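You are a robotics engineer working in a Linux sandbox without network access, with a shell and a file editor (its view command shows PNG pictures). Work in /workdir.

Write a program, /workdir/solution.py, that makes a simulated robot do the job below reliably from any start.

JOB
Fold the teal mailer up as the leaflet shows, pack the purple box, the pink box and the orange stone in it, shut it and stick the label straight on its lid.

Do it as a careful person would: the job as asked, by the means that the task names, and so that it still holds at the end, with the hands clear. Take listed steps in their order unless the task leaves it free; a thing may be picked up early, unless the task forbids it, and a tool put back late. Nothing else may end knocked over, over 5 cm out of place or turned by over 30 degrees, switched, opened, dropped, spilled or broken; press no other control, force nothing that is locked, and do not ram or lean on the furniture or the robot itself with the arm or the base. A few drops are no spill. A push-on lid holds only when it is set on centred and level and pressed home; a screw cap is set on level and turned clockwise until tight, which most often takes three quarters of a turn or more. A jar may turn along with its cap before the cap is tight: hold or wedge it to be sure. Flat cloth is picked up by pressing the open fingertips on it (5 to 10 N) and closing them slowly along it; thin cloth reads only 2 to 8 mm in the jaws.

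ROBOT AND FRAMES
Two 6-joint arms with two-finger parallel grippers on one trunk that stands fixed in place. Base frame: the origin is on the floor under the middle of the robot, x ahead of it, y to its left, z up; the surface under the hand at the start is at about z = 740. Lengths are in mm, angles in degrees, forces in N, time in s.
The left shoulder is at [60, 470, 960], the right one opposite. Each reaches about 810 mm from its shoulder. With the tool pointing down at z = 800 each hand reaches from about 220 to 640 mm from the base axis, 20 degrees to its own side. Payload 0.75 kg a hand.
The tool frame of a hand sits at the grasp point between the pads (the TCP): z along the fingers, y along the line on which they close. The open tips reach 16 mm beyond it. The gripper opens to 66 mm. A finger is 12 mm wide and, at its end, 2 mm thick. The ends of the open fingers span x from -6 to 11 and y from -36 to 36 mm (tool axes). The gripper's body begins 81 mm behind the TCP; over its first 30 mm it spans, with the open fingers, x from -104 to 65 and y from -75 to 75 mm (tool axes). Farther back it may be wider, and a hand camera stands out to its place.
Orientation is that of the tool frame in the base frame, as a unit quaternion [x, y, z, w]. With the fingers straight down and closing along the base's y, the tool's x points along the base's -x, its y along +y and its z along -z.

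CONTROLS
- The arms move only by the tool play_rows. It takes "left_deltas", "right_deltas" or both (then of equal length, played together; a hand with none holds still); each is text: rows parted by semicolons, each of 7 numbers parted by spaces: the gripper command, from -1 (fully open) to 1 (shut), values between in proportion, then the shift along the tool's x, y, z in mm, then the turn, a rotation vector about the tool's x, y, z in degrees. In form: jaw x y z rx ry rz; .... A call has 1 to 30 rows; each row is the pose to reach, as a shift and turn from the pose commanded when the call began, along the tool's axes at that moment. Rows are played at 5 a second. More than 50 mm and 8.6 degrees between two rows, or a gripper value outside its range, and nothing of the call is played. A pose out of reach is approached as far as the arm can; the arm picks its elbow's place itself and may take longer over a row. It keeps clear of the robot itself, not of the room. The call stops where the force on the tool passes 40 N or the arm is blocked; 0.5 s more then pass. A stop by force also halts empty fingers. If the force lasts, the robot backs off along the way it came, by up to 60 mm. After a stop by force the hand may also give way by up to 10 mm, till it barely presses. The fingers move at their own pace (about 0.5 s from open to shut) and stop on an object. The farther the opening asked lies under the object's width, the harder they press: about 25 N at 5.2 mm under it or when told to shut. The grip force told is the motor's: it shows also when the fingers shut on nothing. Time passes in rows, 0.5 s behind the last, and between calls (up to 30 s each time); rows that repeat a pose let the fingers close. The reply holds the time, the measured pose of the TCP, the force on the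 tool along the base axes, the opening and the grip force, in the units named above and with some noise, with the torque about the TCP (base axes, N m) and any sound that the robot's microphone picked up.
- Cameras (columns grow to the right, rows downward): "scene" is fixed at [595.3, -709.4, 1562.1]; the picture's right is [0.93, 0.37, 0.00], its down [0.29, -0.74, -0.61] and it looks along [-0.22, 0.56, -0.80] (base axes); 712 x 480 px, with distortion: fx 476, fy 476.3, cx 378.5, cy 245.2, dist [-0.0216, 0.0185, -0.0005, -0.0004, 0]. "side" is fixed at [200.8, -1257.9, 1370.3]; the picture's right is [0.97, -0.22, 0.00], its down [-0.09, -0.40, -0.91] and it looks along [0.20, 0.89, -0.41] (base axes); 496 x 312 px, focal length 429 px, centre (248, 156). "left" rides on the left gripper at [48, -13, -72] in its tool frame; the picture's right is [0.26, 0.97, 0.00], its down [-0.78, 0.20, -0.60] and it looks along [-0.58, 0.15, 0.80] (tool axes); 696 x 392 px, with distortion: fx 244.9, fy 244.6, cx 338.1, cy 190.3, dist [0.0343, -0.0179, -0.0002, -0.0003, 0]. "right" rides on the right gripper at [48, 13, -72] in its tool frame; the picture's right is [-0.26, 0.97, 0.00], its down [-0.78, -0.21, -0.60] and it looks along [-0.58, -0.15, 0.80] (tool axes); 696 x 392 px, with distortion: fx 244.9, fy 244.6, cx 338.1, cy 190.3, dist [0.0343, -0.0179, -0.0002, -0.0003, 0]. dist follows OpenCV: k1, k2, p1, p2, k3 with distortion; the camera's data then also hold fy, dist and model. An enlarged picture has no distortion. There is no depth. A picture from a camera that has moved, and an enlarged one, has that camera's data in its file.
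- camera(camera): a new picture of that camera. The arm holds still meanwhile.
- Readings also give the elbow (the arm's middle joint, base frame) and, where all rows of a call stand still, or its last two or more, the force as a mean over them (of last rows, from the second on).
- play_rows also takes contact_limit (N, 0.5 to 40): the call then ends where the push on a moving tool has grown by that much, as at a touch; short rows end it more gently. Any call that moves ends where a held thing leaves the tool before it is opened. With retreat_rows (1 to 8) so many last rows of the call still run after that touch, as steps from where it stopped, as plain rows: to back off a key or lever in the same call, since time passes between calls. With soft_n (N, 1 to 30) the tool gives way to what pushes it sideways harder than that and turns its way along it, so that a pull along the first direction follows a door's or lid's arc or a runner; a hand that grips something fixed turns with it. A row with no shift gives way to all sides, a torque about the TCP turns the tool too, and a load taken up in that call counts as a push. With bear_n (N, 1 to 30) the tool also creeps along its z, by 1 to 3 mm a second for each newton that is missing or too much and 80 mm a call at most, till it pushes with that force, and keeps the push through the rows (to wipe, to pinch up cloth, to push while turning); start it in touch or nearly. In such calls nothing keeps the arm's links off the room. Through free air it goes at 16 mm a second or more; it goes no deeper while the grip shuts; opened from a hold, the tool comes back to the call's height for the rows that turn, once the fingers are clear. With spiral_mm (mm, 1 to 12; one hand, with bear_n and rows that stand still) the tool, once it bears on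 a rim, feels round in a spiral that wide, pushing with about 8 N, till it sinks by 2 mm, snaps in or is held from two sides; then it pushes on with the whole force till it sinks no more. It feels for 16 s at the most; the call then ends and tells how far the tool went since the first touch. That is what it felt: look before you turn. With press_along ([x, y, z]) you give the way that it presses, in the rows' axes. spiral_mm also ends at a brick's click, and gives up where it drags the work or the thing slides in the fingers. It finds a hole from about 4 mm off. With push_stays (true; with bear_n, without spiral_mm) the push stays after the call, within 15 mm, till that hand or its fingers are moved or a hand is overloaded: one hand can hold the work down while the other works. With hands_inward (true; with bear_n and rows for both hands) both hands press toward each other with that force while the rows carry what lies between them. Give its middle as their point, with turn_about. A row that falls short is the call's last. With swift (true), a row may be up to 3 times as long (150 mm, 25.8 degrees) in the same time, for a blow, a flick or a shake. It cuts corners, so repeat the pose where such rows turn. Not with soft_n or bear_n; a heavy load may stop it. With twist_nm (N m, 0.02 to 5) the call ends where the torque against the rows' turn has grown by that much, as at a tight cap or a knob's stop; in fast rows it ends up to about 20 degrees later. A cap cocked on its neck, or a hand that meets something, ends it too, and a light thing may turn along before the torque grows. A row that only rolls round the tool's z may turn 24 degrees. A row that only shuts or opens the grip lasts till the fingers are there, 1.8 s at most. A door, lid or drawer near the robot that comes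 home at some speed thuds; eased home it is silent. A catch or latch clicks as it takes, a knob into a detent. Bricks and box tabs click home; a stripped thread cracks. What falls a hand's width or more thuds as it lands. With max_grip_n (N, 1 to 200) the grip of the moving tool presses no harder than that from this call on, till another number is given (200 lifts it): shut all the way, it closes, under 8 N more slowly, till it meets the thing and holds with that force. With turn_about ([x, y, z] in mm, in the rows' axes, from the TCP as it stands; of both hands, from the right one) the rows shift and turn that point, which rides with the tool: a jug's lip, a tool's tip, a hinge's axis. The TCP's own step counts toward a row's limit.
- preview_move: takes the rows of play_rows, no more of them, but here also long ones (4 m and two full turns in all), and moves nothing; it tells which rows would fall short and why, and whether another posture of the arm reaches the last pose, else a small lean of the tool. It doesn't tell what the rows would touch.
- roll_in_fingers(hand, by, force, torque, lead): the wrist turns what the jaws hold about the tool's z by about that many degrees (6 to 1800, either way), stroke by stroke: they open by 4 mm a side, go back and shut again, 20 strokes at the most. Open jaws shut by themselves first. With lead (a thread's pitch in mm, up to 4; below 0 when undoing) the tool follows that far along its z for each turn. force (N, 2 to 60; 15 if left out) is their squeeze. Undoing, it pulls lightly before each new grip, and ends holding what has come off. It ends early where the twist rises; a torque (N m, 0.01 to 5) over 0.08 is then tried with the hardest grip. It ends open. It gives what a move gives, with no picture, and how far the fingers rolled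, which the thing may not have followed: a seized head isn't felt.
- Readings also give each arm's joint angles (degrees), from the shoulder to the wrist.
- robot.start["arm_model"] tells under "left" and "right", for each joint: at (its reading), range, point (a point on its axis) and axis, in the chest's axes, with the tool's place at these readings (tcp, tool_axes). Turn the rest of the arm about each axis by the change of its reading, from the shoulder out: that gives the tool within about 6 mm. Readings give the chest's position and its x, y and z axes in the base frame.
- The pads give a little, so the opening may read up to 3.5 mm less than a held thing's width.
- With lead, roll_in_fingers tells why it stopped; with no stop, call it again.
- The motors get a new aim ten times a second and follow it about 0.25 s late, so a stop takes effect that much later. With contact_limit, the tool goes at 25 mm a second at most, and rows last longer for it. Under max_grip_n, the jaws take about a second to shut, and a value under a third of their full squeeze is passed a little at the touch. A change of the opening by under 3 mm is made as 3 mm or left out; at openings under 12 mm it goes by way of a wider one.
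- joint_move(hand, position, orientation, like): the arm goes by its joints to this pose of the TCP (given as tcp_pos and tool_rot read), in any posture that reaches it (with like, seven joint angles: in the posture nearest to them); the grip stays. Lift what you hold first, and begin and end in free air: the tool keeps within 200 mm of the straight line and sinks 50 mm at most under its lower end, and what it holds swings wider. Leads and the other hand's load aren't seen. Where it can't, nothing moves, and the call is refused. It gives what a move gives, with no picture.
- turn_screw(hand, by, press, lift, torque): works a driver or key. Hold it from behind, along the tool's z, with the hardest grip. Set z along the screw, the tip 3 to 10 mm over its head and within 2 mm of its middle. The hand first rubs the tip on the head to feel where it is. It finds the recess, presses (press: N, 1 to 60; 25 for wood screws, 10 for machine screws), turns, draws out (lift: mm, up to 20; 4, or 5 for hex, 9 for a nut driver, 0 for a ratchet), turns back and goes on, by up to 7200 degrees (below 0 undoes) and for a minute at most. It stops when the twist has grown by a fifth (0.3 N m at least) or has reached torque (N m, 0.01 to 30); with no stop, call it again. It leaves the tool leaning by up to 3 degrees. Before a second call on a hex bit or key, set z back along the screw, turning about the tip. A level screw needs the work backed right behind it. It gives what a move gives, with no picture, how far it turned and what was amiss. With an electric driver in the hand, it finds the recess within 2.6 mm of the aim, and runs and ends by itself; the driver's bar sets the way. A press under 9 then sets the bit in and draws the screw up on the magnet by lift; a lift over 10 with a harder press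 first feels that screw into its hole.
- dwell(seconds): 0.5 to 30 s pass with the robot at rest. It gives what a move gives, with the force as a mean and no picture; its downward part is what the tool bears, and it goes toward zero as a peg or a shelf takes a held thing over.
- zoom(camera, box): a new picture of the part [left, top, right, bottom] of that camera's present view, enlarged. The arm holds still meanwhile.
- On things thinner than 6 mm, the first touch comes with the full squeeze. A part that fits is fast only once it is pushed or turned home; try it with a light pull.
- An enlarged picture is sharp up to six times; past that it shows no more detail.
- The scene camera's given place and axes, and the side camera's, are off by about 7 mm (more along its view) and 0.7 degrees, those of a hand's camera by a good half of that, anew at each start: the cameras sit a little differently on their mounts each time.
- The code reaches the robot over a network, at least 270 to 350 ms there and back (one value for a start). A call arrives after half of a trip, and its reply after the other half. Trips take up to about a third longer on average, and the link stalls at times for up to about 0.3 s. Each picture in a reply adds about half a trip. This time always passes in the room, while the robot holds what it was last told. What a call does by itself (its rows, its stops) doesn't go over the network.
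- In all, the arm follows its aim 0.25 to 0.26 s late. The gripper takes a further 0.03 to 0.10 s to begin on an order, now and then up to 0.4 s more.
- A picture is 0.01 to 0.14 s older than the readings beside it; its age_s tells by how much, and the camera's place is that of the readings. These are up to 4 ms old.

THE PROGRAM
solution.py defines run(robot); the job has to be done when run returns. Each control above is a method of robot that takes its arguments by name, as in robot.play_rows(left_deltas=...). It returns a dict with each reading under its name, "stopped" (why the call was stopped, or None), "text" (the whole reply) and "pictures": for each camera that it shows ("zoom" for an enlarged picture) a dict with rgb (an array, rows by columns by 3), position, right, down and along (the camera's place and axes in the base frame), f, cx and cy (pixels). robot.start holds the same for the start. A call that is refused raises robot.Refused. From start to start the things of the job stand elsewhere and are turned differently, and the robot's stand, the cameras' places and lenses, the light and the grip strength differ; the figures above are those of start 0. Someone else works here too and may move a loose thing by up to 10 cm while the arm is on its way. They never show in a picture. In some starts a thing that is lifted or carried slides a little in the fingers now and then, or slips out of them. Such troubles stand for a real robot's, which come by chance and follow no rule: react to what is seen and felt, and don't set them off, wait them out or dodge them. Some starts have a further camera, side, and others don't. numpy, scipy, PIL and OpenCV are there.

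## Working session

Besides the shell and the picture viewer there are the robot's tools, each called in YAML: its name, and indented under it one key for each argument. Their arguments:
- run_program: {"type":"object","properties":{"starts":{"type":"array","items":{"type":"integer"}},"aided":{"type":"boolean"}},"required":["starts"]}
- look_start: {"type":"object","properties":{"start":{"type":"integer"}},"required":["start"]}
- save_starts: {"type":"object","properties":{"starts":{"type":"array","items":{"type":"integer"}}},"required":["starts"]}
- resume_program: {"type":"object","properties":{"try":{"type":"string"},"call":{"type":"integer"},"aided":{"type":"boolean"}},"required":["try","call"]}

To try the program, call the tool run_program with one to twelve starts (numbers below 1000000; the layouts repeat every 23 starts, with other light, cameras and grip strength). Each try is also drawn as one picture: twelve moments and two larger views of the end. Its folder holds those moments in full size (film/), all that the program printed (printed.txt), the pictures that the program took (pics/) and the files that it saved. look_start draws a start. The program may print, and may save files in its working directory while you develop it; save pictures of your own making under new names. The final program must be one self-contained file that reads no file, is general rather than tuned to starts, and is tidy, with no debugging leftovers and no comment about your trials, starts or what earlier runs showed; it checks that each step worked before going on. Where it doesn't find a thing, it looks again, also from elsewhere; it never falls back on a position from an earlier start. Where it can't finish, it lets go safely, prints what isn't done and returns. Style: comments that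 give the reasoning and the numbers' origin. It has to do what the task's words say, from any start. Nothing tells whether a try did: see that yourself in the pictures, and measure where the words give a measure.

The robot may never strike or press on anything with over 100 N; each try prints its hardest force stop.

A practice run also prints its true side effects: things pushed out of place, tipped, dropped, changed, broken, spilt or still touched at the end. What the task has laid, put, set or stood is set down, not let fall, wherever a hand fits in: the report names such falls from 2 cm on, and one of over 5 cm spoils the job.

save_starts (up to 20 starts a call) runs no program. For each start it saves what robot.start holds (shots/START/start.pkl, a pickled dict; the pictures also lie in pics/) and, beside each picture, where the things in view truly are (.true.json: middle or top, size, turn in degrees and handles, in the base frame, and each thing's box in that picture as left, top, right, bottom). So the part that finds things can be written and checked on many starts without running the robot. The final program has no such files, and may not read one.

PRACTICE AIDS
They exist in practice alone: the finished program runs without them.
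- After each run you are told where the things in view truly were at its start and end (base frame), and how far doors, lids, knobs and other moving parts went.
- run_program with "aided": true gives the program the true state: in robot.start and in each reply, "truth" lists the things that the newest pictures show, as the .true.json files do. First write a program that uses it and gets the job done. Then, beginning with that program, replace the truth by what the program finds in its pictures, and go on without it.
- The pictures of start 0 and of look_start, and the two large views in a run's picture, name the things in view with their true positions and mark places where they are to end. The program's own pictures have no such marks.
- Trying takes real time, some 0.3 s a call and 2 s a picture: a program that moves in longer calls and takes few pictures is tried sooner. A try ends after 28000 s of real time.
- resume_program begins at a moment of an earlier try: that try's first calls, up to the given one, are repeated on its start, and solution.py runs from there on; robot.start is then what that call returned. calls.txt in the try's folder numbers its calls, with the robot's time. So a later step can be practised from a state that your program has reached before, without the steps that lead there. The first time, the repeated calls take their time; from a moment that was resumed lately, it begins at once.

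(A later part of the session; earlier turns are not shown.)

View /workdir/m.png

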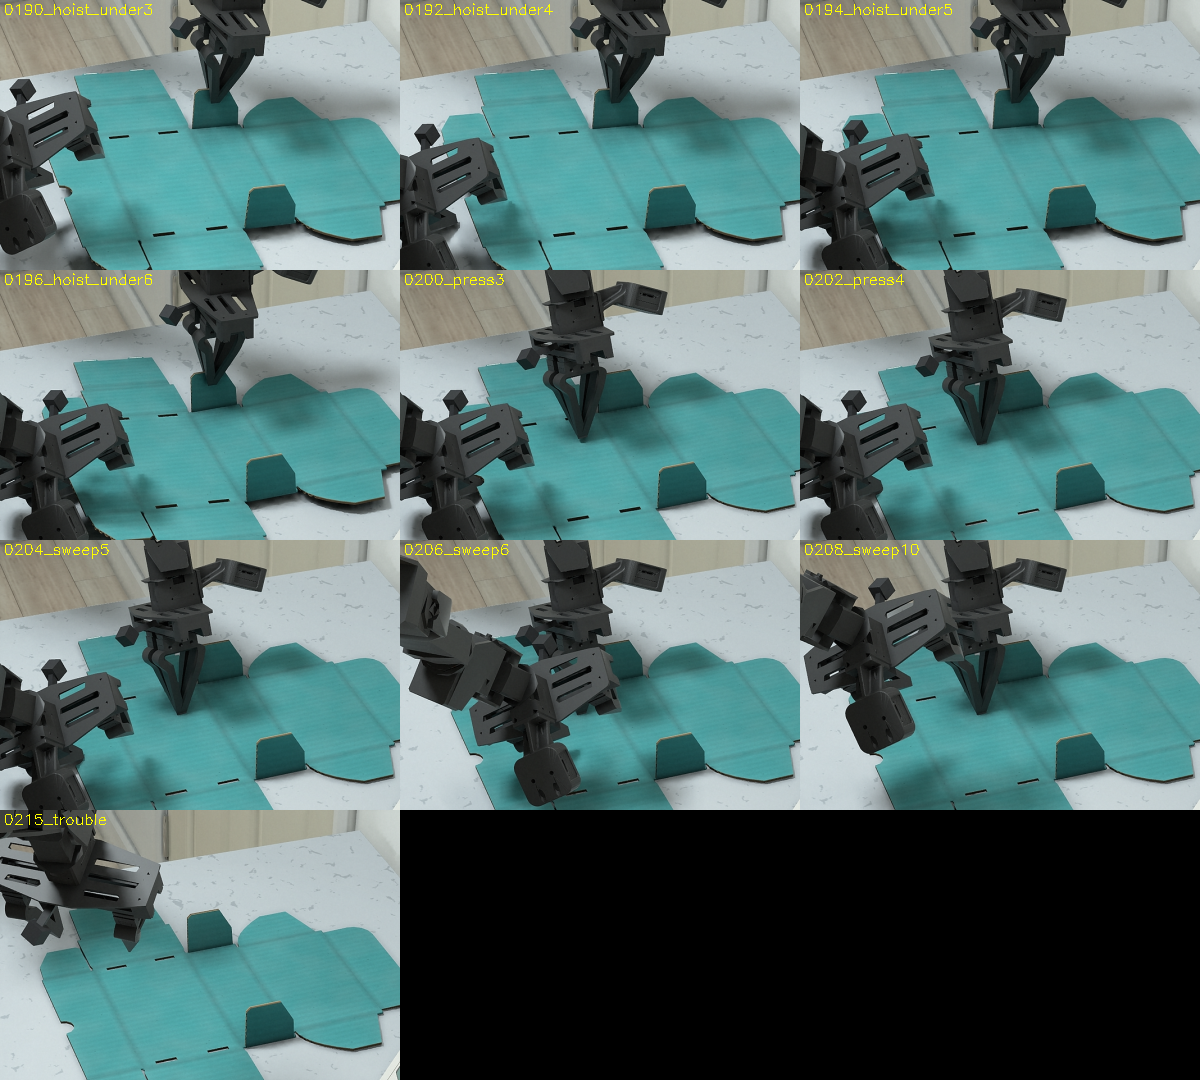

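```bash
cd /workdir && ls && wc -l src/*.py && cat src/h_fold.py
```

```text
L
R
S
a.txt
b.txt
build.py
cand_147.py
common.py
d
dev
dry.py
dryall.sh
drysum.py
ed.py
fin.py
good_136.py
lay.py
m.png
mont.py
off.py
pics
rooms.pkl
rooms2.pkl
runs
shots
solution.py
src
src_old1
start0
t.py
t1.py
t10.py
t11.py
t12.py
t13.py
t14.py
t15.py
t16.py
t2.py
t3.py
t30.py
t4.py
t40.py
t41.py
t42.py
t43.py
t44.py
t45.py
t5.py
t50.py
t51.py
t52.py
t53.py
t6.py
t7.py
t8.py
t9.py
truths.pkl
x.py
x2.py
   366 src/a_base.py
   382 src/b_see.py
   192 src/b_things.py
    85 src/c_cal.py
   250 src/d_shape.py
   129 src/e_survey.py
   206 src/f_goods.py
   170 src/g_carry.py
   547 src/h_fold.py
   178 src/i_lid.py
   136 src/j_label.py
    91 src/k_job.py
   207 src/z_dev.py
  2939 total


# ---------------------------------------------------------------- folding the tray

# How far each crease is bent so that it springs back to where it is wanted: the ears upright, the sides
# half way up, the wings just past square. The front wall goes no farther, as its ears then meet the sides.
PEAKS = {"front": 142, "front ear": 163, "back ear": 170, "outer": 82, "wing": 172}
PROP = vec(45, 0, -89)      # the middle of the camera's housing where it faces the fingertips, from these
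RAKED = 7                   # from this angle on, a fingertip gets under an edge


def peak_of(name):
    return PEAKS.get(name) or PEAKS[name[:-2]]


def rest_after(peak):
    """The angle that a crease springs back to, as measured on the ears and walls."""
    return 0.56 * (peak - 6.5)


def rest_of(name):
    """Where a panel should stand once it is creased. A side's other two creases take 10 degrees of its bend."""
    return rest_after(peak_of(name) - 10 * ("outer" in name))


def swung(mailer, name):
    """The mailer at some moments while this crease is bent."""
    return [mailer.folded({name: a}) for a in np.linspace(mailer.angles[name], peak_of(name), 8)]


def all_points(stations):
    return np.vstack([np.vstack(hand_points(station)) for station in stations])


class Edge:
    """A free edge of the flat blank: the panel that folds, a point of its crease, the way out, and how far the edge is."""

    def __init__(self, mailer, name, along):
        _, crease, out, _ = PANELS[name]
        self.aside = abs(along) * (name == "front")
        self.length = {"front": 57.4, "outer": 121.9}.get(name.split(" ")[0], 49.5)
        self.width = 182 if name == "front" else 54
        # The angle at which a finger is set under it. A flat edge is lifted for that, so the finger can go deeper.
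        self.flat = mailer.angles[name] < RAKED
        self.start = max(mailer.angles[name], np.degrees((23 if self.flat else 13) / self.length))
        self.crease, self.out = mailer.at(*(crease + along * np.abs(cross(out, UP)))), mailer.axes @ out

    def way(self, angle):
        return self.out * cosd(angle) + UP * sind(angle)

    def at(self, radius, angle, off=0.0):
        """A point off the panel's outer face."""
        return self.crease + UP * CARD / 2 + radius * self.way(angle) + (CARD / 2 + off) * self.way(angle - 90)


def edges(mailer, name):
    """Places to work on a panel's edge: the middle of an ear's straight end, both sides of the front wall's notch."""
    return [Edge(mailer, name, along) for along in ((-65, -42, -20, 20, 42, 65) if name == "front" else (75,) if "ear" in name else (-25, 0, 25))]


def rake_stations(edge, slant, roll, tilt):
    def grip(opening, rise):
        """The outer tip on the table just beyond the edge, and the inner one this far above the card."""
        R = leaning(edge.out, np.degrees(np.arcsin((CARD + rise) / opening)), slant, roll)
        outer = edge.at(edge.length + 4.5, 0) + UP * low_corner(R)
        return outer - R[:, 1] * np.sign(R[:, 1] @ edge.out) * opening / 2, R, jaw_for(opening)

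    start, tip_up = grip(66, 0.3), turned(cross(edge.out, UP) * tilt)
    closing = [grip(66 - 3.2 * k, rise) for k, rise in enumerate((-0.5, -0.9, -1.2, -1.5, -1.7, -1.9), 1)]
    tip, R, jaw = closing[3]
    return [raised(start, 45), start] + closing + [(edge.crease + tip_up @ (tip - edge.crease), tip_up @ R, jaw)]


def sweep_stations(edge, peak, R, opening):
    outward = R[:, 1] * np.sign(R[:, 1] @ edge.out)
    finger = np.degrees(np.arctan2(-R[2, 2], -R[:, 2] @ edge.out))
    lowest = TABLE + 2 + low_corner(R)

    def station(angle):
        """The edge lies on the outer finger's pad, until the panel stands steeper than the finger and its tip takes over."""
        if angle >= finger:
            tip = edge.at(edge.length - 14, angle)
        else:
            tip = edge.at(edge.length, angle)
            tip = tip + R[:, 2] * min((tip[2] - lowest) / -R[2, 2], np.interp(angle - edge.start, [15, 45], [22 if edge.flat else 11, 14]))
        return tip - outward * opening / 2, R, jaw_for(opening)

    arc = [station(a) for a in np.linspace(edge.start, peak, int(abs(peak - edge.start) * edge.length / 500) + 2)]
    # The finger comes down 10 mm beyond where the edge would be if it lay flat.
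    outside = (arc[0][0] + edge.out * (10 + opening / 2 * (outward @ -edge.out) + (edge.at(edge.length, 0) - arc[0][0]) @ edge.out),) + arc[0][1:]
    return [raised(outside, 50), outside] + arc


def sweep_ways(mailer, name):
    """A flat edge would slide off a steep finger, and the lifted blank has to fit under the other finger."""
    hands = ((38, 60, 0), (30, 66, 4)) if mailer.angles[name] < RAKED else ((30, 50, 0), (20, 66, 5))
    for edge, (lean, opening, cost), slant, roll in itertools.product(edges(mailer, name), hands, (0, -15, 15, -30, 30), (0, 180)):
        yield cost + abs(slant) / 5 + edge.aside / 6, sweep_stations(edge, peak_of(name), leaning(edge.out, lean, slant, roll), opening)


def front_ways(mailer, angle=82):
    """Ways to hold the front wall, nearly upright: left to itself it sinks back a little each time that it is held."""
    for cost, stations in pinch_ways(mailer, "front"):
        yield cost, stations + [carried(stations[1], "front", mailer, mailer.folded({"front": angle, "floor": 0}))]


def hoisted(mailer, station, spot):
    """The station of a hand that holds the blank, once it has tipped it about the flap's end till the spot is 32 mm up."""
    hinge = mailer.at(0, 264, 0)
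    Q = turned(mailer.axes[:, 0] * np.degrees(32 / (mailer.local(spot)[1] - 264)))
    return hinge + Q @ (station[0] - hinge), Q @ station[1], SHUT


def touching(mailer, name, spot, R):
    """The station at which the shut fingers, with their tips over this spot, just touch the panel's outer face."""
    Q, t = mailer.frames()[name]
    local = np.vstack([FINGER.points, FINGER.points * (1, -1, 1)]) @ R.T @ Q + (*spot, 0)
    depth = local[inside(PANELS[name][3], local[:, :2]), 2].max()
    return t + Q @ vec(*spot, -CARD / 2 - depth), R, SHUT


def ear_ways(mailer, name):
    """Ways to push an ear of the upright front wall round with the shut fingers."""
    s = TAGS[name[-1]]
    shapes = [mailer.folded({name: a}) for a in np.linspace(mailer.angles[name] - 25, peak_of(name), 14)]
    for lean, slant, roll in itertools.product((0, 12, 24), (0, -10), range(0, 360, 45)):
        arc = [touching(shape, name, (s * 130, -80), leaning(s * mailer.axes[:, 0], lean, s * slant, roll)) for shape in shapes]
        yield lean / 3 + abs(slant) / 3, [raised(arc[0], 50)] + arc


def rising(mailer, tag):
    """The mailer at some moments while the back wall is swung up by this ear."""
    name, start = "back ear " + tag, mailer.angles["back"]
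    return [mailer.folded({"floor": 0, "back": start + f * (89 - start), name: mailer.angles[name] * (1 - f) + 88 * f}) for f in np.linspace(0, 1, 11)]


def bend_ways(mailer, tag):
    """Ways to pinch a back ear near its end and swing the back wall up by it. The hand turns with the ear until that
    is over the crease. Then it need only press down, and the ear turns between the pads, 6 mm from their ends."""
    name, start, shapes = "back ear " + tag, mailer.angles["back"], rising(mailer, tag)
    lids = [card_points(shape, ["back", *branch("lid")]) for shape in (shapes[0], shapes[-1])]

    def station(shape, lean, roll):
        normal = shape.frames()[name][0][:, 2]
        R = tool_axes(np.cross(normal, np.cross(normal, turned(mailer.axes[:, 0] * lean) @ UP)), normal) @ about_z(roll)
        return shape.on(name, TAGS[tag] * 131, 71) + 6 * R[:, 2], R, SHUT

    for first, last, roll in itertools.product(range(-30, 21, 10), (20, 25, 30, 40), (0, 180)):
        if 35 <= start + last - first <= 70 and last >= first:
            arc = [station(shape, min(first + shape.angles["back"] - start, last), roll) for shape in shapes]
            grip = backed(arc[0], 0, jaw_for(36))
            # At the end the hand leans just clear of the upright lid, and may brush the front ear.
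            if min(hand_distance(grip, lids[0]), hand_distance(arc[-1], lids[1])) >= 8:
                yield abs(start + last - first - 55) / 2 + (last - 20) / 2, [backed(grip, 55), grip] + arc[1:]


def brace_ways(mailer, tag):
    """Ways to bring the half raised back wall upright such that the hand's camera ends up just outside
    the front wall's brim. That one hand then holds both walls.

    The wall first goes as far as its ears let it. There the hand leans on by 5 degrees, which lowers the camera
    past the brim, and then it eases the wall back by as much."""
    name = "back ear " + tag
    braced = mailer.folded({"floor": 0, "back": 87.5, "front": 88, name: 88})
    stopped = braced.folded({"back": 92.5})
    brim = braced.on("front", braced.local(braced.on(name, TAGS[tag] * 106, 80))[0], -110, -CARD / 2)
    for lean in (45, 48, 43):
        R = tool_axes(mailer.axes[:, 1] * sind(lean) - UP * cosd(lean), -mailer.axes[:, 0])
        last = (brim - R @ PROP, R, SHUT)
        leant = carried(last, name, braced, stopped)
        steep = (leant[0], turned(mailer.axes[:, 0] * -5) @ leant[1], SHUT)
        arc = [carried(steep, name, stopped, shape) for shape in rising(mailer, tag)]
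        grip = backed(arc[0], 0, jaw_for(36))
        yield abs(lean - 45), [backed(grip, 55), grip] + arc[1:] + [steep, leant, last]


def rock_stations(mailer, tag, slant, roll):
    """Rocking the shut jaws on a rolled side lifts its tabs over the floor and brings them over their slots."""
    s = TAGS[tag]
    return [(mailer.at(s * 90, -8, z), leaning(s * mailer.axes[:, 0], lean, s * slant, roll), SHUT) for lean, z in ((4, 20), (8, 20), (-4, 20), (-4, 10))]


def rock_ways(mailer, tag):
    for slant, roll in itertools.product((16, 10, 24, 4, 30), (0, 180)):
        stations = rock_stations(mailer, tag, slant, roll)
        yield abs(slant - 16) / 4, [backed(stations[0], distance, jaw_for(50)) for distance in (70, 0)] + stations


def roll_stations(mailer, tag, slant, lean, roll):
    """The inner fingertip pushes the side up, over and down inside; the outer one comes down behind the wall.

    The hand keeps 8 mm in front of the middle, where the slanted fingers fit in between the walls."""
    s = TAGS[tag]
    out = s * mailer.axes[:, 0]

    def inner_tip(total, lean, depth=0):
        """The inner pad's end and the tool's axes, with the side's end folded over by total."""
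        R = leaning(out, lean, s * slant)
        top = min(0.72 * total, 88)
        normal = out * cosd(total) + UP * sind(total)
        x, z = HALF_X - 7 * sind(top) - 43 * sind(total), 59.5 + 7 * cosd(top) + 43 * cosd(total)
        reach = (4.85 + 0.35 * depth) * abs(R[:, 0] @ normal) + (2.2 + 0.39 * depth) * max(0, R[:, 1] @ normal)
        return mailer.at(s * x, -8, z) + normal * (CARD / 2 + reach), R

    def station(pad, R, opening):
        return pad + R[:, 1] * opening / 2, R @ about_z(roll), jaw_for(opening)

    def to_side(pad, R, spare):
        return station(pad, R, min(66, (95 + spare - s * mailer.local(pad)[0]) / (R[:, 1] @ out)))

    angles = np.linspace(mailer.angles["outer " + tag] - 6, 90, 6)
    if mailer.angles["top " + tag] + mailer.angles["inner " + tag] < 60:
        # At first the side's edge rides on the finger's back, 14 mm from its end.
        pad, R = inner_tip(0, lean, 14)
        pad = pad - out * 14 * sind(lean)
        stations = [station(pad + 122 * (out * cosd(a) + UP * (sind(a) - 1)), R, 20) for a in angles]
        stations += [station(*inner_tip(total, lean), opening) for total, opening in ((20, 45), (40, 66), (60, 66), (80, 66), (94, 66))]
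    else:
        # A side that was rolled before stays curled. The outer finger raises it, while the inner one passes over the curl.
        edge, R = Edge(mailer, "outer " + tag, -8), leaning(out, 32, s * slant)
        stations = [station(edge.at(46, a, off) - R[:, 1] * 66, R, 66) for a, off in [(angles[0], 22), *itertools.product(angles, [2])]]
    for total, spare in ((115, 8), (130, 1), (140, 0), (152, 0), (162, 0)):
        stations.append(to_side(*inner_tip(total, np.interp(total, [130, 162], [lean, 4])), spare))
    return [raised(stations[0], 50)] + stations + rock_stations(mailer, tag, slant, roll)


def roll_ways(mailer, tag):
    for slant, lean, roll in itertools.product((16, 10, 24), (12, 4, 20), (0, 180)):
        yield abs(slant - 16) / 4 + abs(lean - 12) / 4, roll_stations(mailer, tag, slant, lean, roll)


def rolled(mailer, tag):
    return mailer.folded({"front": 89, "back": 89, **{name: 90 for name in side_panels(tag)}})


def seat_ways(mailer, tag):
    s = TAGS[tag]
    for along, turn, slant, roll in itertools.product((-10, -20), (90, 60, 120), (8, 16), (0, 180)):
        station = (mailer.at(s * 87.5, along, 62), leaning(s * mailer.axes[:, 0], 0, s * slant, s * turn + roll), SHUT)
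        yield abs(turn - 90) / 10 + slant / 8 + abs(along) / 10, [raised(station, 40), station]


class Folder(Mover):
    def __init__(self, robot):
        super().__init__(robot)
        self.seated = set()      # the sides whose tabs have been pressed home

    # ------------------------------------------------------------ creasing

    def rake_ways(self, mailer, name):
        edge, = edges(mailer, name)
        if self.on_table(edge.at(edge.length, 0)) > 14:
            for slant, roll, tilt in itertools.product((0, -10, 10, -20, 20, -30, 30), (0, 180), (38, 31)):
                yield abs(slant) * 0.8 + (38 - tilt), rake_stations(edge, slant, roll, tilt)

    def rake(self, side, name, stations):
        """Pinch a flat ear between a fingertip at its edge and one pressing beyond its crease, and tip it up.

        Only an ear is short enough for that: on a wall the inner tip would wedge itself in the crease."""
        arm, (edge,) = self.arms[side], edges(self.mailer, name)
        _, start, *closing, end = stations
        swing = turn_of(end[1] @ closing[3][1].T)
        self.approach(side, stations)
        self.go(side, [raised(start, 7), start, arm.pushing(start, -3 * UP)], step=5, free=False)
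        # The hand levels out as the jaws close, until the inner tip drags the edge against the outer one.
        # Friction alone then lifts the edge: under 10 N it slips on the pad, over that it rides off the tip.
< truncated lines 342-353 >
... = self.mailer.folded({name: rest_after(np.linalg.norm(swing) - 4.5)})
        self.locate(name)
        if self.mailer.angles[name] < RAKED:
            raise Trouble(f"the edge of the {name} has not come up")

    def press_ways(self, side, mailer):
        home = unit((self.arms[side].points[1] - mailer.at(0, 0, 0)) * (1, 1, 0))
        leans = [(home, 10)] + [(about_z(heading) @ home, lean) for heading in (0, -35, 35) for lean in (25, 40)]
        # The blank twists the more easily the farther out it is pressed, so its front corners are a last resort.
        spots = [(x, y, abs(x) / 5) for x in (-65, -35, 0, 35, 65) for y in (-20, 31)]
        spots += [(x, y, -y) for x in (-82, 82) for y in (-42, -75) if mailer.angles["front"] < RAKED]
        for (x, y, cost), (out, lean), roll in itertools.product(spots, leans, (0, 90, -90)):
            station = (mailer.at(x, y, CARD + 1), leaning(out, lean, 0, roll), SHUT)
            yield cost + abs(lean - 25) / 5, [raised(station, 70), station]

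    def hoist_under(self, side, stations, holder):
        """Get a finger under an edge that lies flat, while the holder lifts the blank."""
        held = self.arms[holder].tip() + (SHUT,)
        self.go(holder, [hoisted(self.mailer, held, stations[1][0])], step=12, free=False)
        self.go(side, stations[1:2], step=15)
        self.go(side, stations[2:3], step=6, free=False)
        self.go(holder, [held], step=8, free=False)
        if self.arms[holder].tip()[0][2] > held[0][2] + 8:
            raise Trouble("the blank has slid in the fingers")

    def sweep(self, side, name, stations):
        """Push a panel over with the finger that is under its edge. A crease takes about 1 N for each 60 mm of its length."""
        edge = edges(self.mailer, name)[0]
        angles = np.linspace(edge.start, peak_of(name), len(stations) - 2)
        arc = [self.arms[side].pushing(s, -edge.out * edge.width / 60) for s in stations[2:]]
        self.go(side, arc[:1], step=4, free=False)
        self.go(side, arc[1:], step=12, free=False)
        rest = rest_of(name)
        back = [s for s, a in zip(arc, angles) if a > rest - 600 / edge.length][::-1]
        clear = (back[-1][0] + 22 * edge.way(rest),) + back[-1][1:]
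        self.go(side, back[1:] + [clear, raised(clear, 40)], step=15)

    def push_round(self, side, name, stations, start):
        """Push a panel round along an arc that begins at this angle, and go back with it to where it comes to rest."""
        arc = stations[1:]
        self.go(side, arc[:1], step=15)
        self.go(side, arc[1:], step=10, free=False)
        back = [s for s, a in zip(arc, np.linspace(start, peak_of(name), len(arc))) if a > rest_of(name) - 28][::-1]
        self.go(side, back + [backed(back[-1], 50)], step=15)

    def plan_crease(self, mailer, name, side):
        """This hand bends a crease. The other pinches an upright panel, presses on the floor, or does both in turn."""
        def hoisting(holds):
            return [(cost, hold + [hoisted(mailer, hold[-1], edges(mailer, name)[0].crease)] * ("front ear" not in name)) for cost, hold in holds]

        ways, holder, shapes = list((ear_ways if "front ear" in name else sweep_ways)(mailer, name)), other_side(side), swung(mailer, name)
        if name != "front" and mailer.angles["front"] > 55:
            cost, _, work, pinch = self.pair(side, ways, branch(name), hoisting(front_ways(mailer)), ["front"], shapes)
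            return cost, side, work, pinch and pinch[:3], None
        cost, _, work, press = self.pair(side, ways, branch(name), self.press_ways(holder, mailer), [], shapes)
        if work is None or mailer.angles[name] >= RAKED:
            return cost, side, work, None, press
        more, pinch = cheapest(self.best(holder, hoisting(holds), self.around(holder, [*touched, *GOODS], [mailer], work[:3]))
                               for touched, holds in handles(mailer))[:2]
        return cost + more, side, work, pinch and pinch[:2], press

    def crease(self, name):
        """Bend a crease so far that the panel stays up."""
        if self.mailer.angles[name] > rest_of(name) - 10:
            return
        side, work, pinch, press = self.staged(lambda mailer: cheapest(self.plan_crease(mailer, name, side) for side in SIDES),
                                               f"fold the {name}", 65 if name == "front" else 50)
        holder = other_side(side)
        self.clear(all_points(work))
        self.approach(side, work)
        if pinch:
            self.take_hold(holder, *pinch[:2])
            self.go(holder, pinch[2:], free=False)
        if pinch and "front ear" not in name:
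            self.hoist_under(side, work, holder)
        if pinch and press:
            self.let_go(holder)
        if press:
            # The table's friction has to take up the push, which grows with the length of the crease.
            edge = edges(self.mailer, name)[0]
            self.press(holder, press, edge.out * edge.width / 80 - UP * (13 + edge.width / 36))
        else:
            self.bear_down(holder, 10)
        if not pinch:
            self.go(side, work[1:2], step=15, settle=True)
        if "front ear" in name:
            self.push_round(side, name, work, self.mailer.angles[name] - 25)
        else:
            self.sweep(side, name, work)
        self.mailer = self.mailer.folded({name: rest_of(name)})
        (self.lift_off if press else self.let_go)(holder)
        self.locate(name)
        if self.mailer.angles[name] < rest_of(name) - 10:
            raise Trouble(f"the {name} has not stayed up")

    def make_handle(self):
        """Fold up a back ear, by which the blank can then be lifted and pulled along."""
        plans = []
        for name in ("back ear L", "back ear R"):
            if self.mailer.angles[name] >= RAKED:
                return self.crease(name)
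            cost, side, stations = self.either(self.rake_ways(self.mailer, name), GOODS)
            plans.append((cost + min(self.plan_crease(self.mailer.folded({name: 15}), name, s)[0] for s in SIDES), side, name, stations))
        cost, side, name, stations = cheapest(plans)
        if np.isinf(cost):
            raise Trouble("the hands cannot get at either back ear")
        self.clear(all_points(stations))
        self.rake(side, name, stations)
        self.crease(name)

    # ------------------------------------------------------------ raising the back wall, rolling the sides

    def plan_bend(self, mailer, side):
        """This hand bends the back wall. The other holds the front wall, so that the blank stays where it is."""
        tag = TAG_OF[side]
        return self.pair(side, bend_ways(mailer, tag), ["front ear " + tag, *branch("back")], front_ways(mailer, 78), ["front"], rising(mailer, tag)[::-3])

    def plan_roll(self, mailer, side, others):
        tag = TAG_OF[side]
        return self.best(side, roll_ways(mailer, tag), self.around(side, [*side_panels(tag), "front", *GOODS], [mailer], others))

    def plan_wall(self, mailer, side, ways, others):
        return self.best(side, ways(mailer, TAG_OF[side]), self.around(side, side_panels(TAG_OF[side]), [mailer], others))

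    def plan_tray(self, mailer, holder):
        """This hand's bracing of both walls, with the cost of rolling both sides after that."""
        tag = TAG_OF[holder]
        total, _, work, pinch = self.pair(holder, brace_ways(mailer, tag), ["front", "front ear " + tag, *branch("back")],
                                          front_ways(mailer, 92), ["front"], rising(mailer, tag)[::3])
        mailer, held = mailer.folded({"floor": 0, "back": 88, "front": 86}), (work or [])[-1:]
        for side in (other_side(holder), holder):
            if total < np.inf:
                total += self.plan_roll(mailer, side, held)[0]
                mailer = rolled(mailer, TAG_OF[side])
                cost, stations = self.plan_wall(mailer, side, wall_ways, held)
                total, held = total + cost + self.plan_wall(mailer, side, seat_ways, held)[0], (stations or [])[-1:]
        return total, holder, work, pinch

    def take_both(self, side, work, pinch):
        """The other hand takes the front wall and bears down on it, then this one takes the back ear."""
        helper = other_side(side)
        self.approach(side, work)
        self.take_hold(helper, *pinch[:2])
        self.go(helper, pinch[2:], free=False)
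        self.bear_down(helper, 15)
        self.mailer = self.mailer.folded({"floor": 0})
        self.take_hold(side, *work[:2])

    def bend_back(self):
        """Crease the back wall, after which it stays half way up."""
        if self.mailer.angles["back"] > 30:
            return
        side, work, pinch = self.staged(lambda mailer: cheapest(self.plan_bend(mailer, side) for side in SIDES), "bend the back wall", 60)
        self.take_both(side, work, pinch)
        angles = np.linspace(self.mailer.angles["back"], 89, len(work) - 1)[1:]
        pulls, presses = np.interp(angles, [0, 20, 45, 80], [1, 2, 3, 1]), np.interp(angles, [20, 50], [1, 13])
        arc = [self.arms[side].pushing(s, -pull * self.mailer.axes[:, 1] - down * UP) for s, pull, down in zip(work[2:], pulls, presses)]
        self.go(side, arc[:4], step=5, turn=5, free=False)
        self.go(side, arc[4:] + arc[-1:] * 2, step=5, turn=5, free=False, max_grip_n=16)       # the ear has to turn between the pads
        self.let_go(side, opening=16)
        self.let_go(other_side(side))
        self.mailer = self.mailer.folded({"back": rest_after(90)})
        self.locate("back")
        if self.mailer.angles["back"] <= 30:
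            raise Trouble("the back wall has not stayed up")

    def brace(self, side, work, pinch):
        """Hold both walls upright with one hand. The back wall has to be just short of that, or the sides catch on the lid's wings."""
        arm = self.arms[side]
        self.take_both(side, work, pinch)
        # Pressing down keeps the floor on the table, and helps once the hand is in front of the crease.
        *arc, last = work[2:]
        self.go(side, [arm.pushing(s, -min(2 + 1.2 * k, 13) * UP) for k, s in enumerate(arc)], turn=4, free=False)
        self.go(side, [arm.pushing(last, -10 * UP)] * 2, turn=2, free=False)
        self.let_go(other_side(side))
        self.mailer = self.mailer.folded({"back": 88, "front": 86})
        for _ in range(4):
            self.locate("back", "front", sides=[other_side(side)])
            back, front = self.mailer.angles["back"], self.mailer.angles["front"]
            if back + front < 163:       # the front wall has missed its prop; seen end on, it is read to about 5 degrees
                break
            if 85 < back < 90:
                return
            goal = self.mailer.folded({"back": 87, "front": back + front - 87})
            self.go(side, [carried(arm.aim(), "back", self.mailer, goal)] * 2, turn=2, free=False)
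            self.mailer = goal
        raise Trouble("the walls do not stay upright")

    def on_wall(self, side, ways):
        """Stations on this hand's side wall, while the other hand stays where it is."""
        return self.plan_wall(self.mailer, side, ways, [self.station(other_side(side))])[1]

    def latch(self, side, stations):
        """Lead the fingers round a side, and rock its tabs into their slots."""
        arm = self.arms[side]
        self.travel(side, stations[0])
        self.go(side, stations[1:2], step=15)
        self.go(side, stations[2:-4], step=7, free=False)
        for _ in range(3):
            for station in stations[-4:-1]:
                self.go(side, [arm.pushing(station, -6 * UP)] * 4, turn=3, free=False, max_grip_n=200)
            if arm.opening < 11:         # three cards thick; more, and the tabs still jam on the floor
                break
        if not 6 < arm.opening < 24:
            raise Trouble(f"the {side} side has not closed over the ears")
        # Eased, the jaws slide down the wall and drag the tabs along.
        self.go(side, [arm.pushing(stations[-1], -14 * UP)] * 4, step=3, free=False, max_grip_n=8)
        self.let_go(side)

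    def roll(self, side):
        """Roll a side over the ears, unless it is there already, and press its tabs home."""
        if side in self.locked_sides():
            stations = self.on_wall(side, rock_ways)
        else:
            stations = self.plan_roll(self.mailer, side, [self.station(other_side(side))])[1]
        if stations is None:
            raise Trouble(f"the {side} hand has no room to roll the side")
        self.clicks = 0
        for _ in range(3):       # a click is not always picked up, so in the end the pictures have to tell
            if stations:
                self.latch(side, stations)
            latched = self.clicks >= 2
            # The tray may have twisted round the other hand, and the walls may lean until the tabs have caught.
            self.mailer = rolled(self.mailer, TAG_OF[side])
            self.locate(*["front", "back"] * (not latched), sides=[side])
            seat = self.on_wall(side, seat_ways)
            if seat:
                self.press(side, seat, -20 * UP)
                self.go(side, seat[::-1], step=10, free=False)
            if latched:
                break
            stations = self.clicks < 2 and self.on_wall(side, rock_ways)
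        self.mailer = rolled(self.mailer, TAG_OF[side])
        self.seated.add(side)

    def hold_wall(self, side):
        stations = self.on_wall(side, wall_ways)
        if stations is None:
            raise Trouble(f"the {side} hand has no room to hold the tray")
        self.take_hold(side, *stations, 12)
        self.bear_down(side, 10)

    def locked_sides(self):
        return [side for side in SIDES if TAG_OF[side] in self.mailer.locked()]

    def build_tray(self):
        """The back wall has to be held until one side is locked over its ear."""
        self.seated &= set(self.locked_sides())
        for side in self.locked_sides():
            if side not in self.seated:      # the work on it was broken off
                self.roll(side)
                self.park(side)
        if not self.locked_sides():
            self.bend_back()
            holder, work, pinch = self.staged(lambda mailer: cheapest(self.plan_tray(mailer, side) for side in SIDES), "raise the walls", 75)
            self.brace(holder, work, pinch)
            self.roll(other_side(holder))
            self.hold_wall(other_side(holder))
            self.let_go(holder)
        elif len(self.locked_sides()) == 1:
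            self.hold_wall(*self.locked_sides())
        else:
            return
        holder, = self.locked_sides()
        self.locate(sides=[other_side(holder)])
        self.roll(other_side(holder))
        self.let_go(holder)
        self.locate("outer L", "outer R")
        if len(self.locked_sides()) < 2:
            raise Trouble("a side has sprung open again")
```

```bash
cd /workdir && cat src/f_goods.py
```

```text
# ---------------------------------------------------------------- moving the goods

WORKPLACE = Mailer(385, 30, -90)         # where both arms reach all parts of the blank best
GRIPS = {"orange stone": 20, "pink box": 10, "purple box": 10}       # N; the boxes are light cartons


def side_of(thing):
    return SIDES[int(thing.middle[1] < 0)]


def as_met(mailer, name):
    """The mailer as the hand has to reckon with it. With the long box the hand fits between brim and lid only just, but both give."""
    return mailer.folded({"front": 83, "lid": -6}) if name == "purple box" and mailer.locked() else mailer


def in_tray(thing, mailer):
    return mailer.locked() and (np.abs(mailer.local(thing.middle)[:2]) < (HALF_X, HALF_Y)).all()


def carry_ways(thing, berth, mailer):
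    """Ways to take a thing across its width and lay it in its berth.

    In the tray the hand may be tipped away from the lid. The long box then rests on an edge, 14 mm before its middle."""
    length, width, height = thing.size
    spares, firsts = ((8,), range(0, 29, 4)) if in_tray(thing, mailer) else ((26, 14), (0,))
    lasts = (0, 17) if in_tray(berth, mailer) else (0,)
    for slant, lean, roll, along in itertools.product((0, -10, 10, -20, 20, -30, 30), (0, -8, 8), (0, 180), (0, -0.2, 0.2)):
        grip = leaning(vec(0, 1, 0), lean, slant, roll)
        spot = vec(along * length, 0, 5.5 + low_corner(grip, width / 2) - height / 2)
        for spare, end, first, last in itertools.product(spares, (0, 180), firsts, lasts):
            P, Q = turned(mailer.axes[:, 0] * first), turned(mailer.axes[:, 0] * last) @ berth.axes @ about_z(end)
            take = (thing.middle + UP * 7 * sind(first) + P @ thing.axes @ spot, P @ thing.axes @ grip, jaw_for(width + spare))
            lay = (berth.middle + UP * 14 * sind(last) + Q @ spot, Q @ grip, jaw_for(width + 6))
            # The hand comes in along its fingers, but once the thing's ends are between the walls it may not move lengthwise.
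            rim = (lay[0] + 45 * unit(cross(berth.axes[:, 0], cross(berth.axes[:, 0], lay[1][:, 2]))), *lay[1:])
            cost = abs(slant) / 8 + 2.5 * abs(lean) + 25 * abs(along) + (26 - spare) / 3 + (first + last) / 2
            yield cost, [(take[0] + 70 * P @ UP, *take[1:]), take, backed(rim, 35), rim, lay]


class Porter(Surveyor):
    def on_table(self, points):
        """How far the points stay from the table's edges."""
        near, far = self.table
        return min((points[..., :2] - near).min(), (far - points[..., :2]).min())

    def recognise(self, view, name):
        """Note where this picture shows one of the goods, near its last place. Returns how far it was off, or None."""
        old = self.things[name]
        thing, score = find_goods([view], name, region(old.middle, 130), old.middle[2] - old.size[2] / 2)
        if score > FOUND:
            self.things[name] = thing
            return np.linalg.norm(thing.middle - old.middle) + abs(wrap(thing.yaw - old.yaw, 180))

    def spot(self, name):
        """Look at one of the goods from near by, and all over the table if it has gone from there."""
        middle, side = self.things[name].middle, side_of(self.things[name])
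        self.park(other_side(side))
        if self.recognise(self.peer(side, middle, 260, 15), name) is None:
            thing, score = find_goods(self.overlook(420), name)
            if score < FOUND:
                raise Trouble(f"the {name} is nowhere to be seen")
            self.things[name] = thing

    def slid(self, side, name, thing, take):
        """How far the held thing is off its place between the pads, along its length, in the tool's axes."""
        view, (tip, R) = self.look(side), self.arms[side].tip()
        # The picture is read as if the thing should be lying on the table at the origin.
        grip, axes = (take[0] - thing.middle) @ thing.axes + UP * (TABLE + thing.size[2] / 2), thing.axes.T @ take[1]
        view.p, view.R = grip + axes @ R.T @ (view.p - tip), axes @ R.T @ view.R
        seen, score = find_goods([view], name, region(np.zeros(2), 30))
        return (score > FOUND) * np.clip(seen.middle[0], -20, 20) * axes[0]

    def plan_shift(self, name, berth, start=None):
        return self.either(carry_ways(start or self.things[name], berth, self.mailer), [name], as_met(self.mailer, name), 10)

    def shift(self, name, berth):
        """Pick one of the goods up and set it down in the berth."""
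        # It may be moved while the hand is on its way, so the last look is from right above it.
        for count in range(5):
            _, side, stations = self.plan_shift(name, berth)
            if stations is None:
                self.shove(name)
                continue
            self.approach(side, stations)
            off = 0 if in_tray(self.things[name], self.mailer) else self.recognise(self.look(side), name)
            if off is None and count < 3:        # after that it is the fingers that hide it
                self.spot(name)
            elif off is None or off < 12:
                break
        else:
            raise Trouble(f"the hands get no hold of the {name}")
        arm, thing = self.arms[side], self.things[name]
        ways = [(cost + np.linalg.norm(turn_of(way[1][1].T @ stations[1][1])) / 4, way) for cost, way in carry_ways(thing, berth, self.mailer)]
        above, take, over, rim, lay = self.best(side, ways, self.around(side, [name], [as_met(self.mailer, name)], []), 10)[1] or stations
        self.travel(side, above)
        self.go(side, [((2 * take[0] + above[0]) / 3, take[1])], settle=True)
        self.go(side, [take], step=8)
        self.go(side, [take[:2] + (SHUT,)] * 6, max_grip_n=GRIPS[name])
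        if not 10 < arm.opening < thing.size[1] + 8:
            raise Trouble(f"the {name} is not in the jaws")
        self.load = block((thing.middle - take[0]) @ take[1], take[1].T @ thing.axes, thing.size)
        del self.things[name]
        try:
            self.go(side, [above[:2] + (SHUT,)], step=15)
            self.travel(side, over[:2] + (SHUT,))
            off = lay[1] @ self.slid(side, name, thing, take)
            rim, lay = ((tip - off, R, jaw) for tip, R, jaw in (rim, lay))
            self.go(side, [rim[:2]], step=15, settle=True)
            if arm.opening < 10:
                raise Trouble(f"the {name} has slipped out of the jaws")
        except Trouble:
            self.things[name] = Thing((*arm.tip()[0][:2], TABLE + thing.size[2] / 2), thing.yaw, thing.size)
            raise
        self.load, self.things[name] = None, berth
        self.go(side, [lay[:2], arm.pushing(lay[:2], -2 * UP)], step=6, free=False)
        self.go(side, [lay] * 3 + [rim, over], step=15, max_grip_n=200)

    def shift_to_best(self, name, plans):
        """Of costs and berths. Returns whether any can be reached."""
        cost, berth = cheapest(plans)[:2]
        if np.isfinite(cost):
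            self.shift(name, berth)
        return np.isfinite(cost)

    def room_round(self, name, thing):
        """The gap, seen from above, between a thing at this place and all else."""
        points = np.vstack([other.solid.points for n, other in self.things.items() if n != name] + [card_points(self.mailer)])
        return min(thing.gap(points), thing.solid.points[:, 0].min() - 175)

    def shove_ways(self, name):
        """Ways to push a thing out of a tight spot with two fingertips, towards the middle of the table."""
        thing, middle = self.things[name], WORKPLACE.at(0, 0, 0)
        for k, s, distance in itertools.product((0, 1), (1, -1), range(40, 200, 30)):
            way = s * thing.axes[:, k]
            rooms = [self.room_round(name, Thing(thing.middle + way * d, thing.yaw, thing.size)) for d in range(10, distance + 1, 10)]
            gain = np.linalg.norm(thing.middle - middle) - np.linalg.norm(thing.middle + way * distance - middle)
            if gain > -15 and min(rooms) > min(0, self.room_round(name, thing) - 4) and self.on_table(thing.middle + way * distance) > 30:
                for slant, lean, roll in itertools.product((0, -15, 15, -30, 30), (0, -8, 8), (0, 90, 180, 270)):
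                    R = leaning(cross(UP, way), lean, slant, roll)
                    start = thing.middle - way * (thing.size[k] / 2 + 14) + UP * (5 + low_corner(R, 10) - thing.size[2] / 2)
                    shifts = (70 * UP, 0, way * (distance + 9), way * distance, way * distance + 70 * UP)
                    yield (abs(slant) / 8 + abs(lean) / 2 + distance / 10 - gain / 5 - 2 * min(rooms[-1], 60),
                           [(start + shift, R, SHUT if roll % 180 else jaw_for(16)) for shift in shifts])

    def shove(self, name):
        _, side, stations = self.either(self.shove_ways(name), [name], wanted=10)
        if stations is None or in_tray(self.things[name], self.mailer):
            raise Trouble(f"the hands have no room at the {name}")
        self.approach(side, stations)
        self.go(side, stations[1:], step=12, free=False)
        thing = self.things[name]
        self.things[name] = Thing(thing.middle + stations[3][0] - stations[1][0], thing.yaw, thing.size)
        self.spot(name)

    def put_aside(self, name, points, onward=None):
        """Move one of the goods clear of these points and of all later work, to where it can be taken on to its onward berth.

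        Returns whether there was such a place."""
        self.spot(name)
        for _ in range(3):
            if self.plan_shift(name, self.things[name])[2]:
                break
            self.shove(name)
        thing, (near, far), workplace, berths = self.things[name], self.table, card_points(WORKPLACE), []
        arms = [arm for arm in self.arms.values() if np.linalg.norm(thing.middle - arm.points[1]) < 690 or arm.side == side_of(thing)]
        for x, y, yaw in itertools.product(np.arange(near[0] + 35, 720, 25), np.arange(near[1] + 30, far[1] - 29, 25), (0, 90)):
            berth = Thing((x, y, TABLE + thing.size[2] / 2), yaw, thing.size)
            within_reach = any(np.linalg.norm(berth.middle - arm.points[1]) < 690 for arm in arms)
            if within_reach and berth.gap(points) > 22 and self.on_table(berth.solid.points) > 10 and self.room_round(name, berth) > 20:
                merit = (min(berth.gap(workplace), 100) + min(berth.gap(points), 70) + 2 * min(self.room_round(name, berth), 50)
                         + min(self.on_table(berth.solid.points), 30))
                berths.append((np.linalg.norm(berth.middle - thing.middle) / 10 - merit, berth))
        # A hold that is tight where the thing lies is so for every berth. Best is the first place that is easy too.
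        here, found = self.plan_shift(name, thing)[0], []
        for _, berth in sorted(berths, key=lambda b: b[0])[:100]:
            there, away = self.plan_shift(name, berth)[0] - here, self.plan_shift(name, onward or berth, berth)[0]
            found.append((max(0, there - 15) + max(0, away - (40 if onward else 10)), berth))
            if found[-1][0] == 0:
                break
        return self.shift_to_best(name, found)

    def fetch(self):
        """Bring goods out of tight spots, as the upright lid will make them harder still to get at."""
        for name in GOODS:
            if self.plan_shift(name, self.things[name])[0] > 12:
                self.put_aside(name, card_points(self.mailer))

    def hand_over(self, name):
        """Lay one of the goods on flat card, from where the other hand can take it to its half of the table. Returns whether it can."""
        thing, side, plans = self.things[name], other_side(side_of(self.things[name])), []
        for (panel, x, y), yaw in itertools.product((("back", 0, 162), ("outer L", -153, 0), ("outer R", 153, 0)), range(0, 180, 45)):
            if self.mailer.angles[panel] < 5:
                berth = Thing(self.mailer.at(x, y, CARD + thing.size[2] / 2), yaw, thing.size)
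                away = self.best(side, carry_ways(berth, berth, self.mailer), self.around(side, [name], others=[]), 10)[0]
                plans.append((self.plan_shift(name, berth)[0] + away, berth))
        return self.shift_to_best(name, plans)

    def clear(self, points):
        """Put aside the goods that lie on the table within 20 mm of these points."""
        points = points[points[:, 2] < TABLE + 45]
        for name in GOODS:
            if len(points) and name in self.things and self.things[name].gap(points) < 20:
                if not (self.put_aside(name, points) or (self.hand_over(name) and self.put_aside(name, points))):
                    raise Trouble(f"there is no room to put the {name} aside")
```

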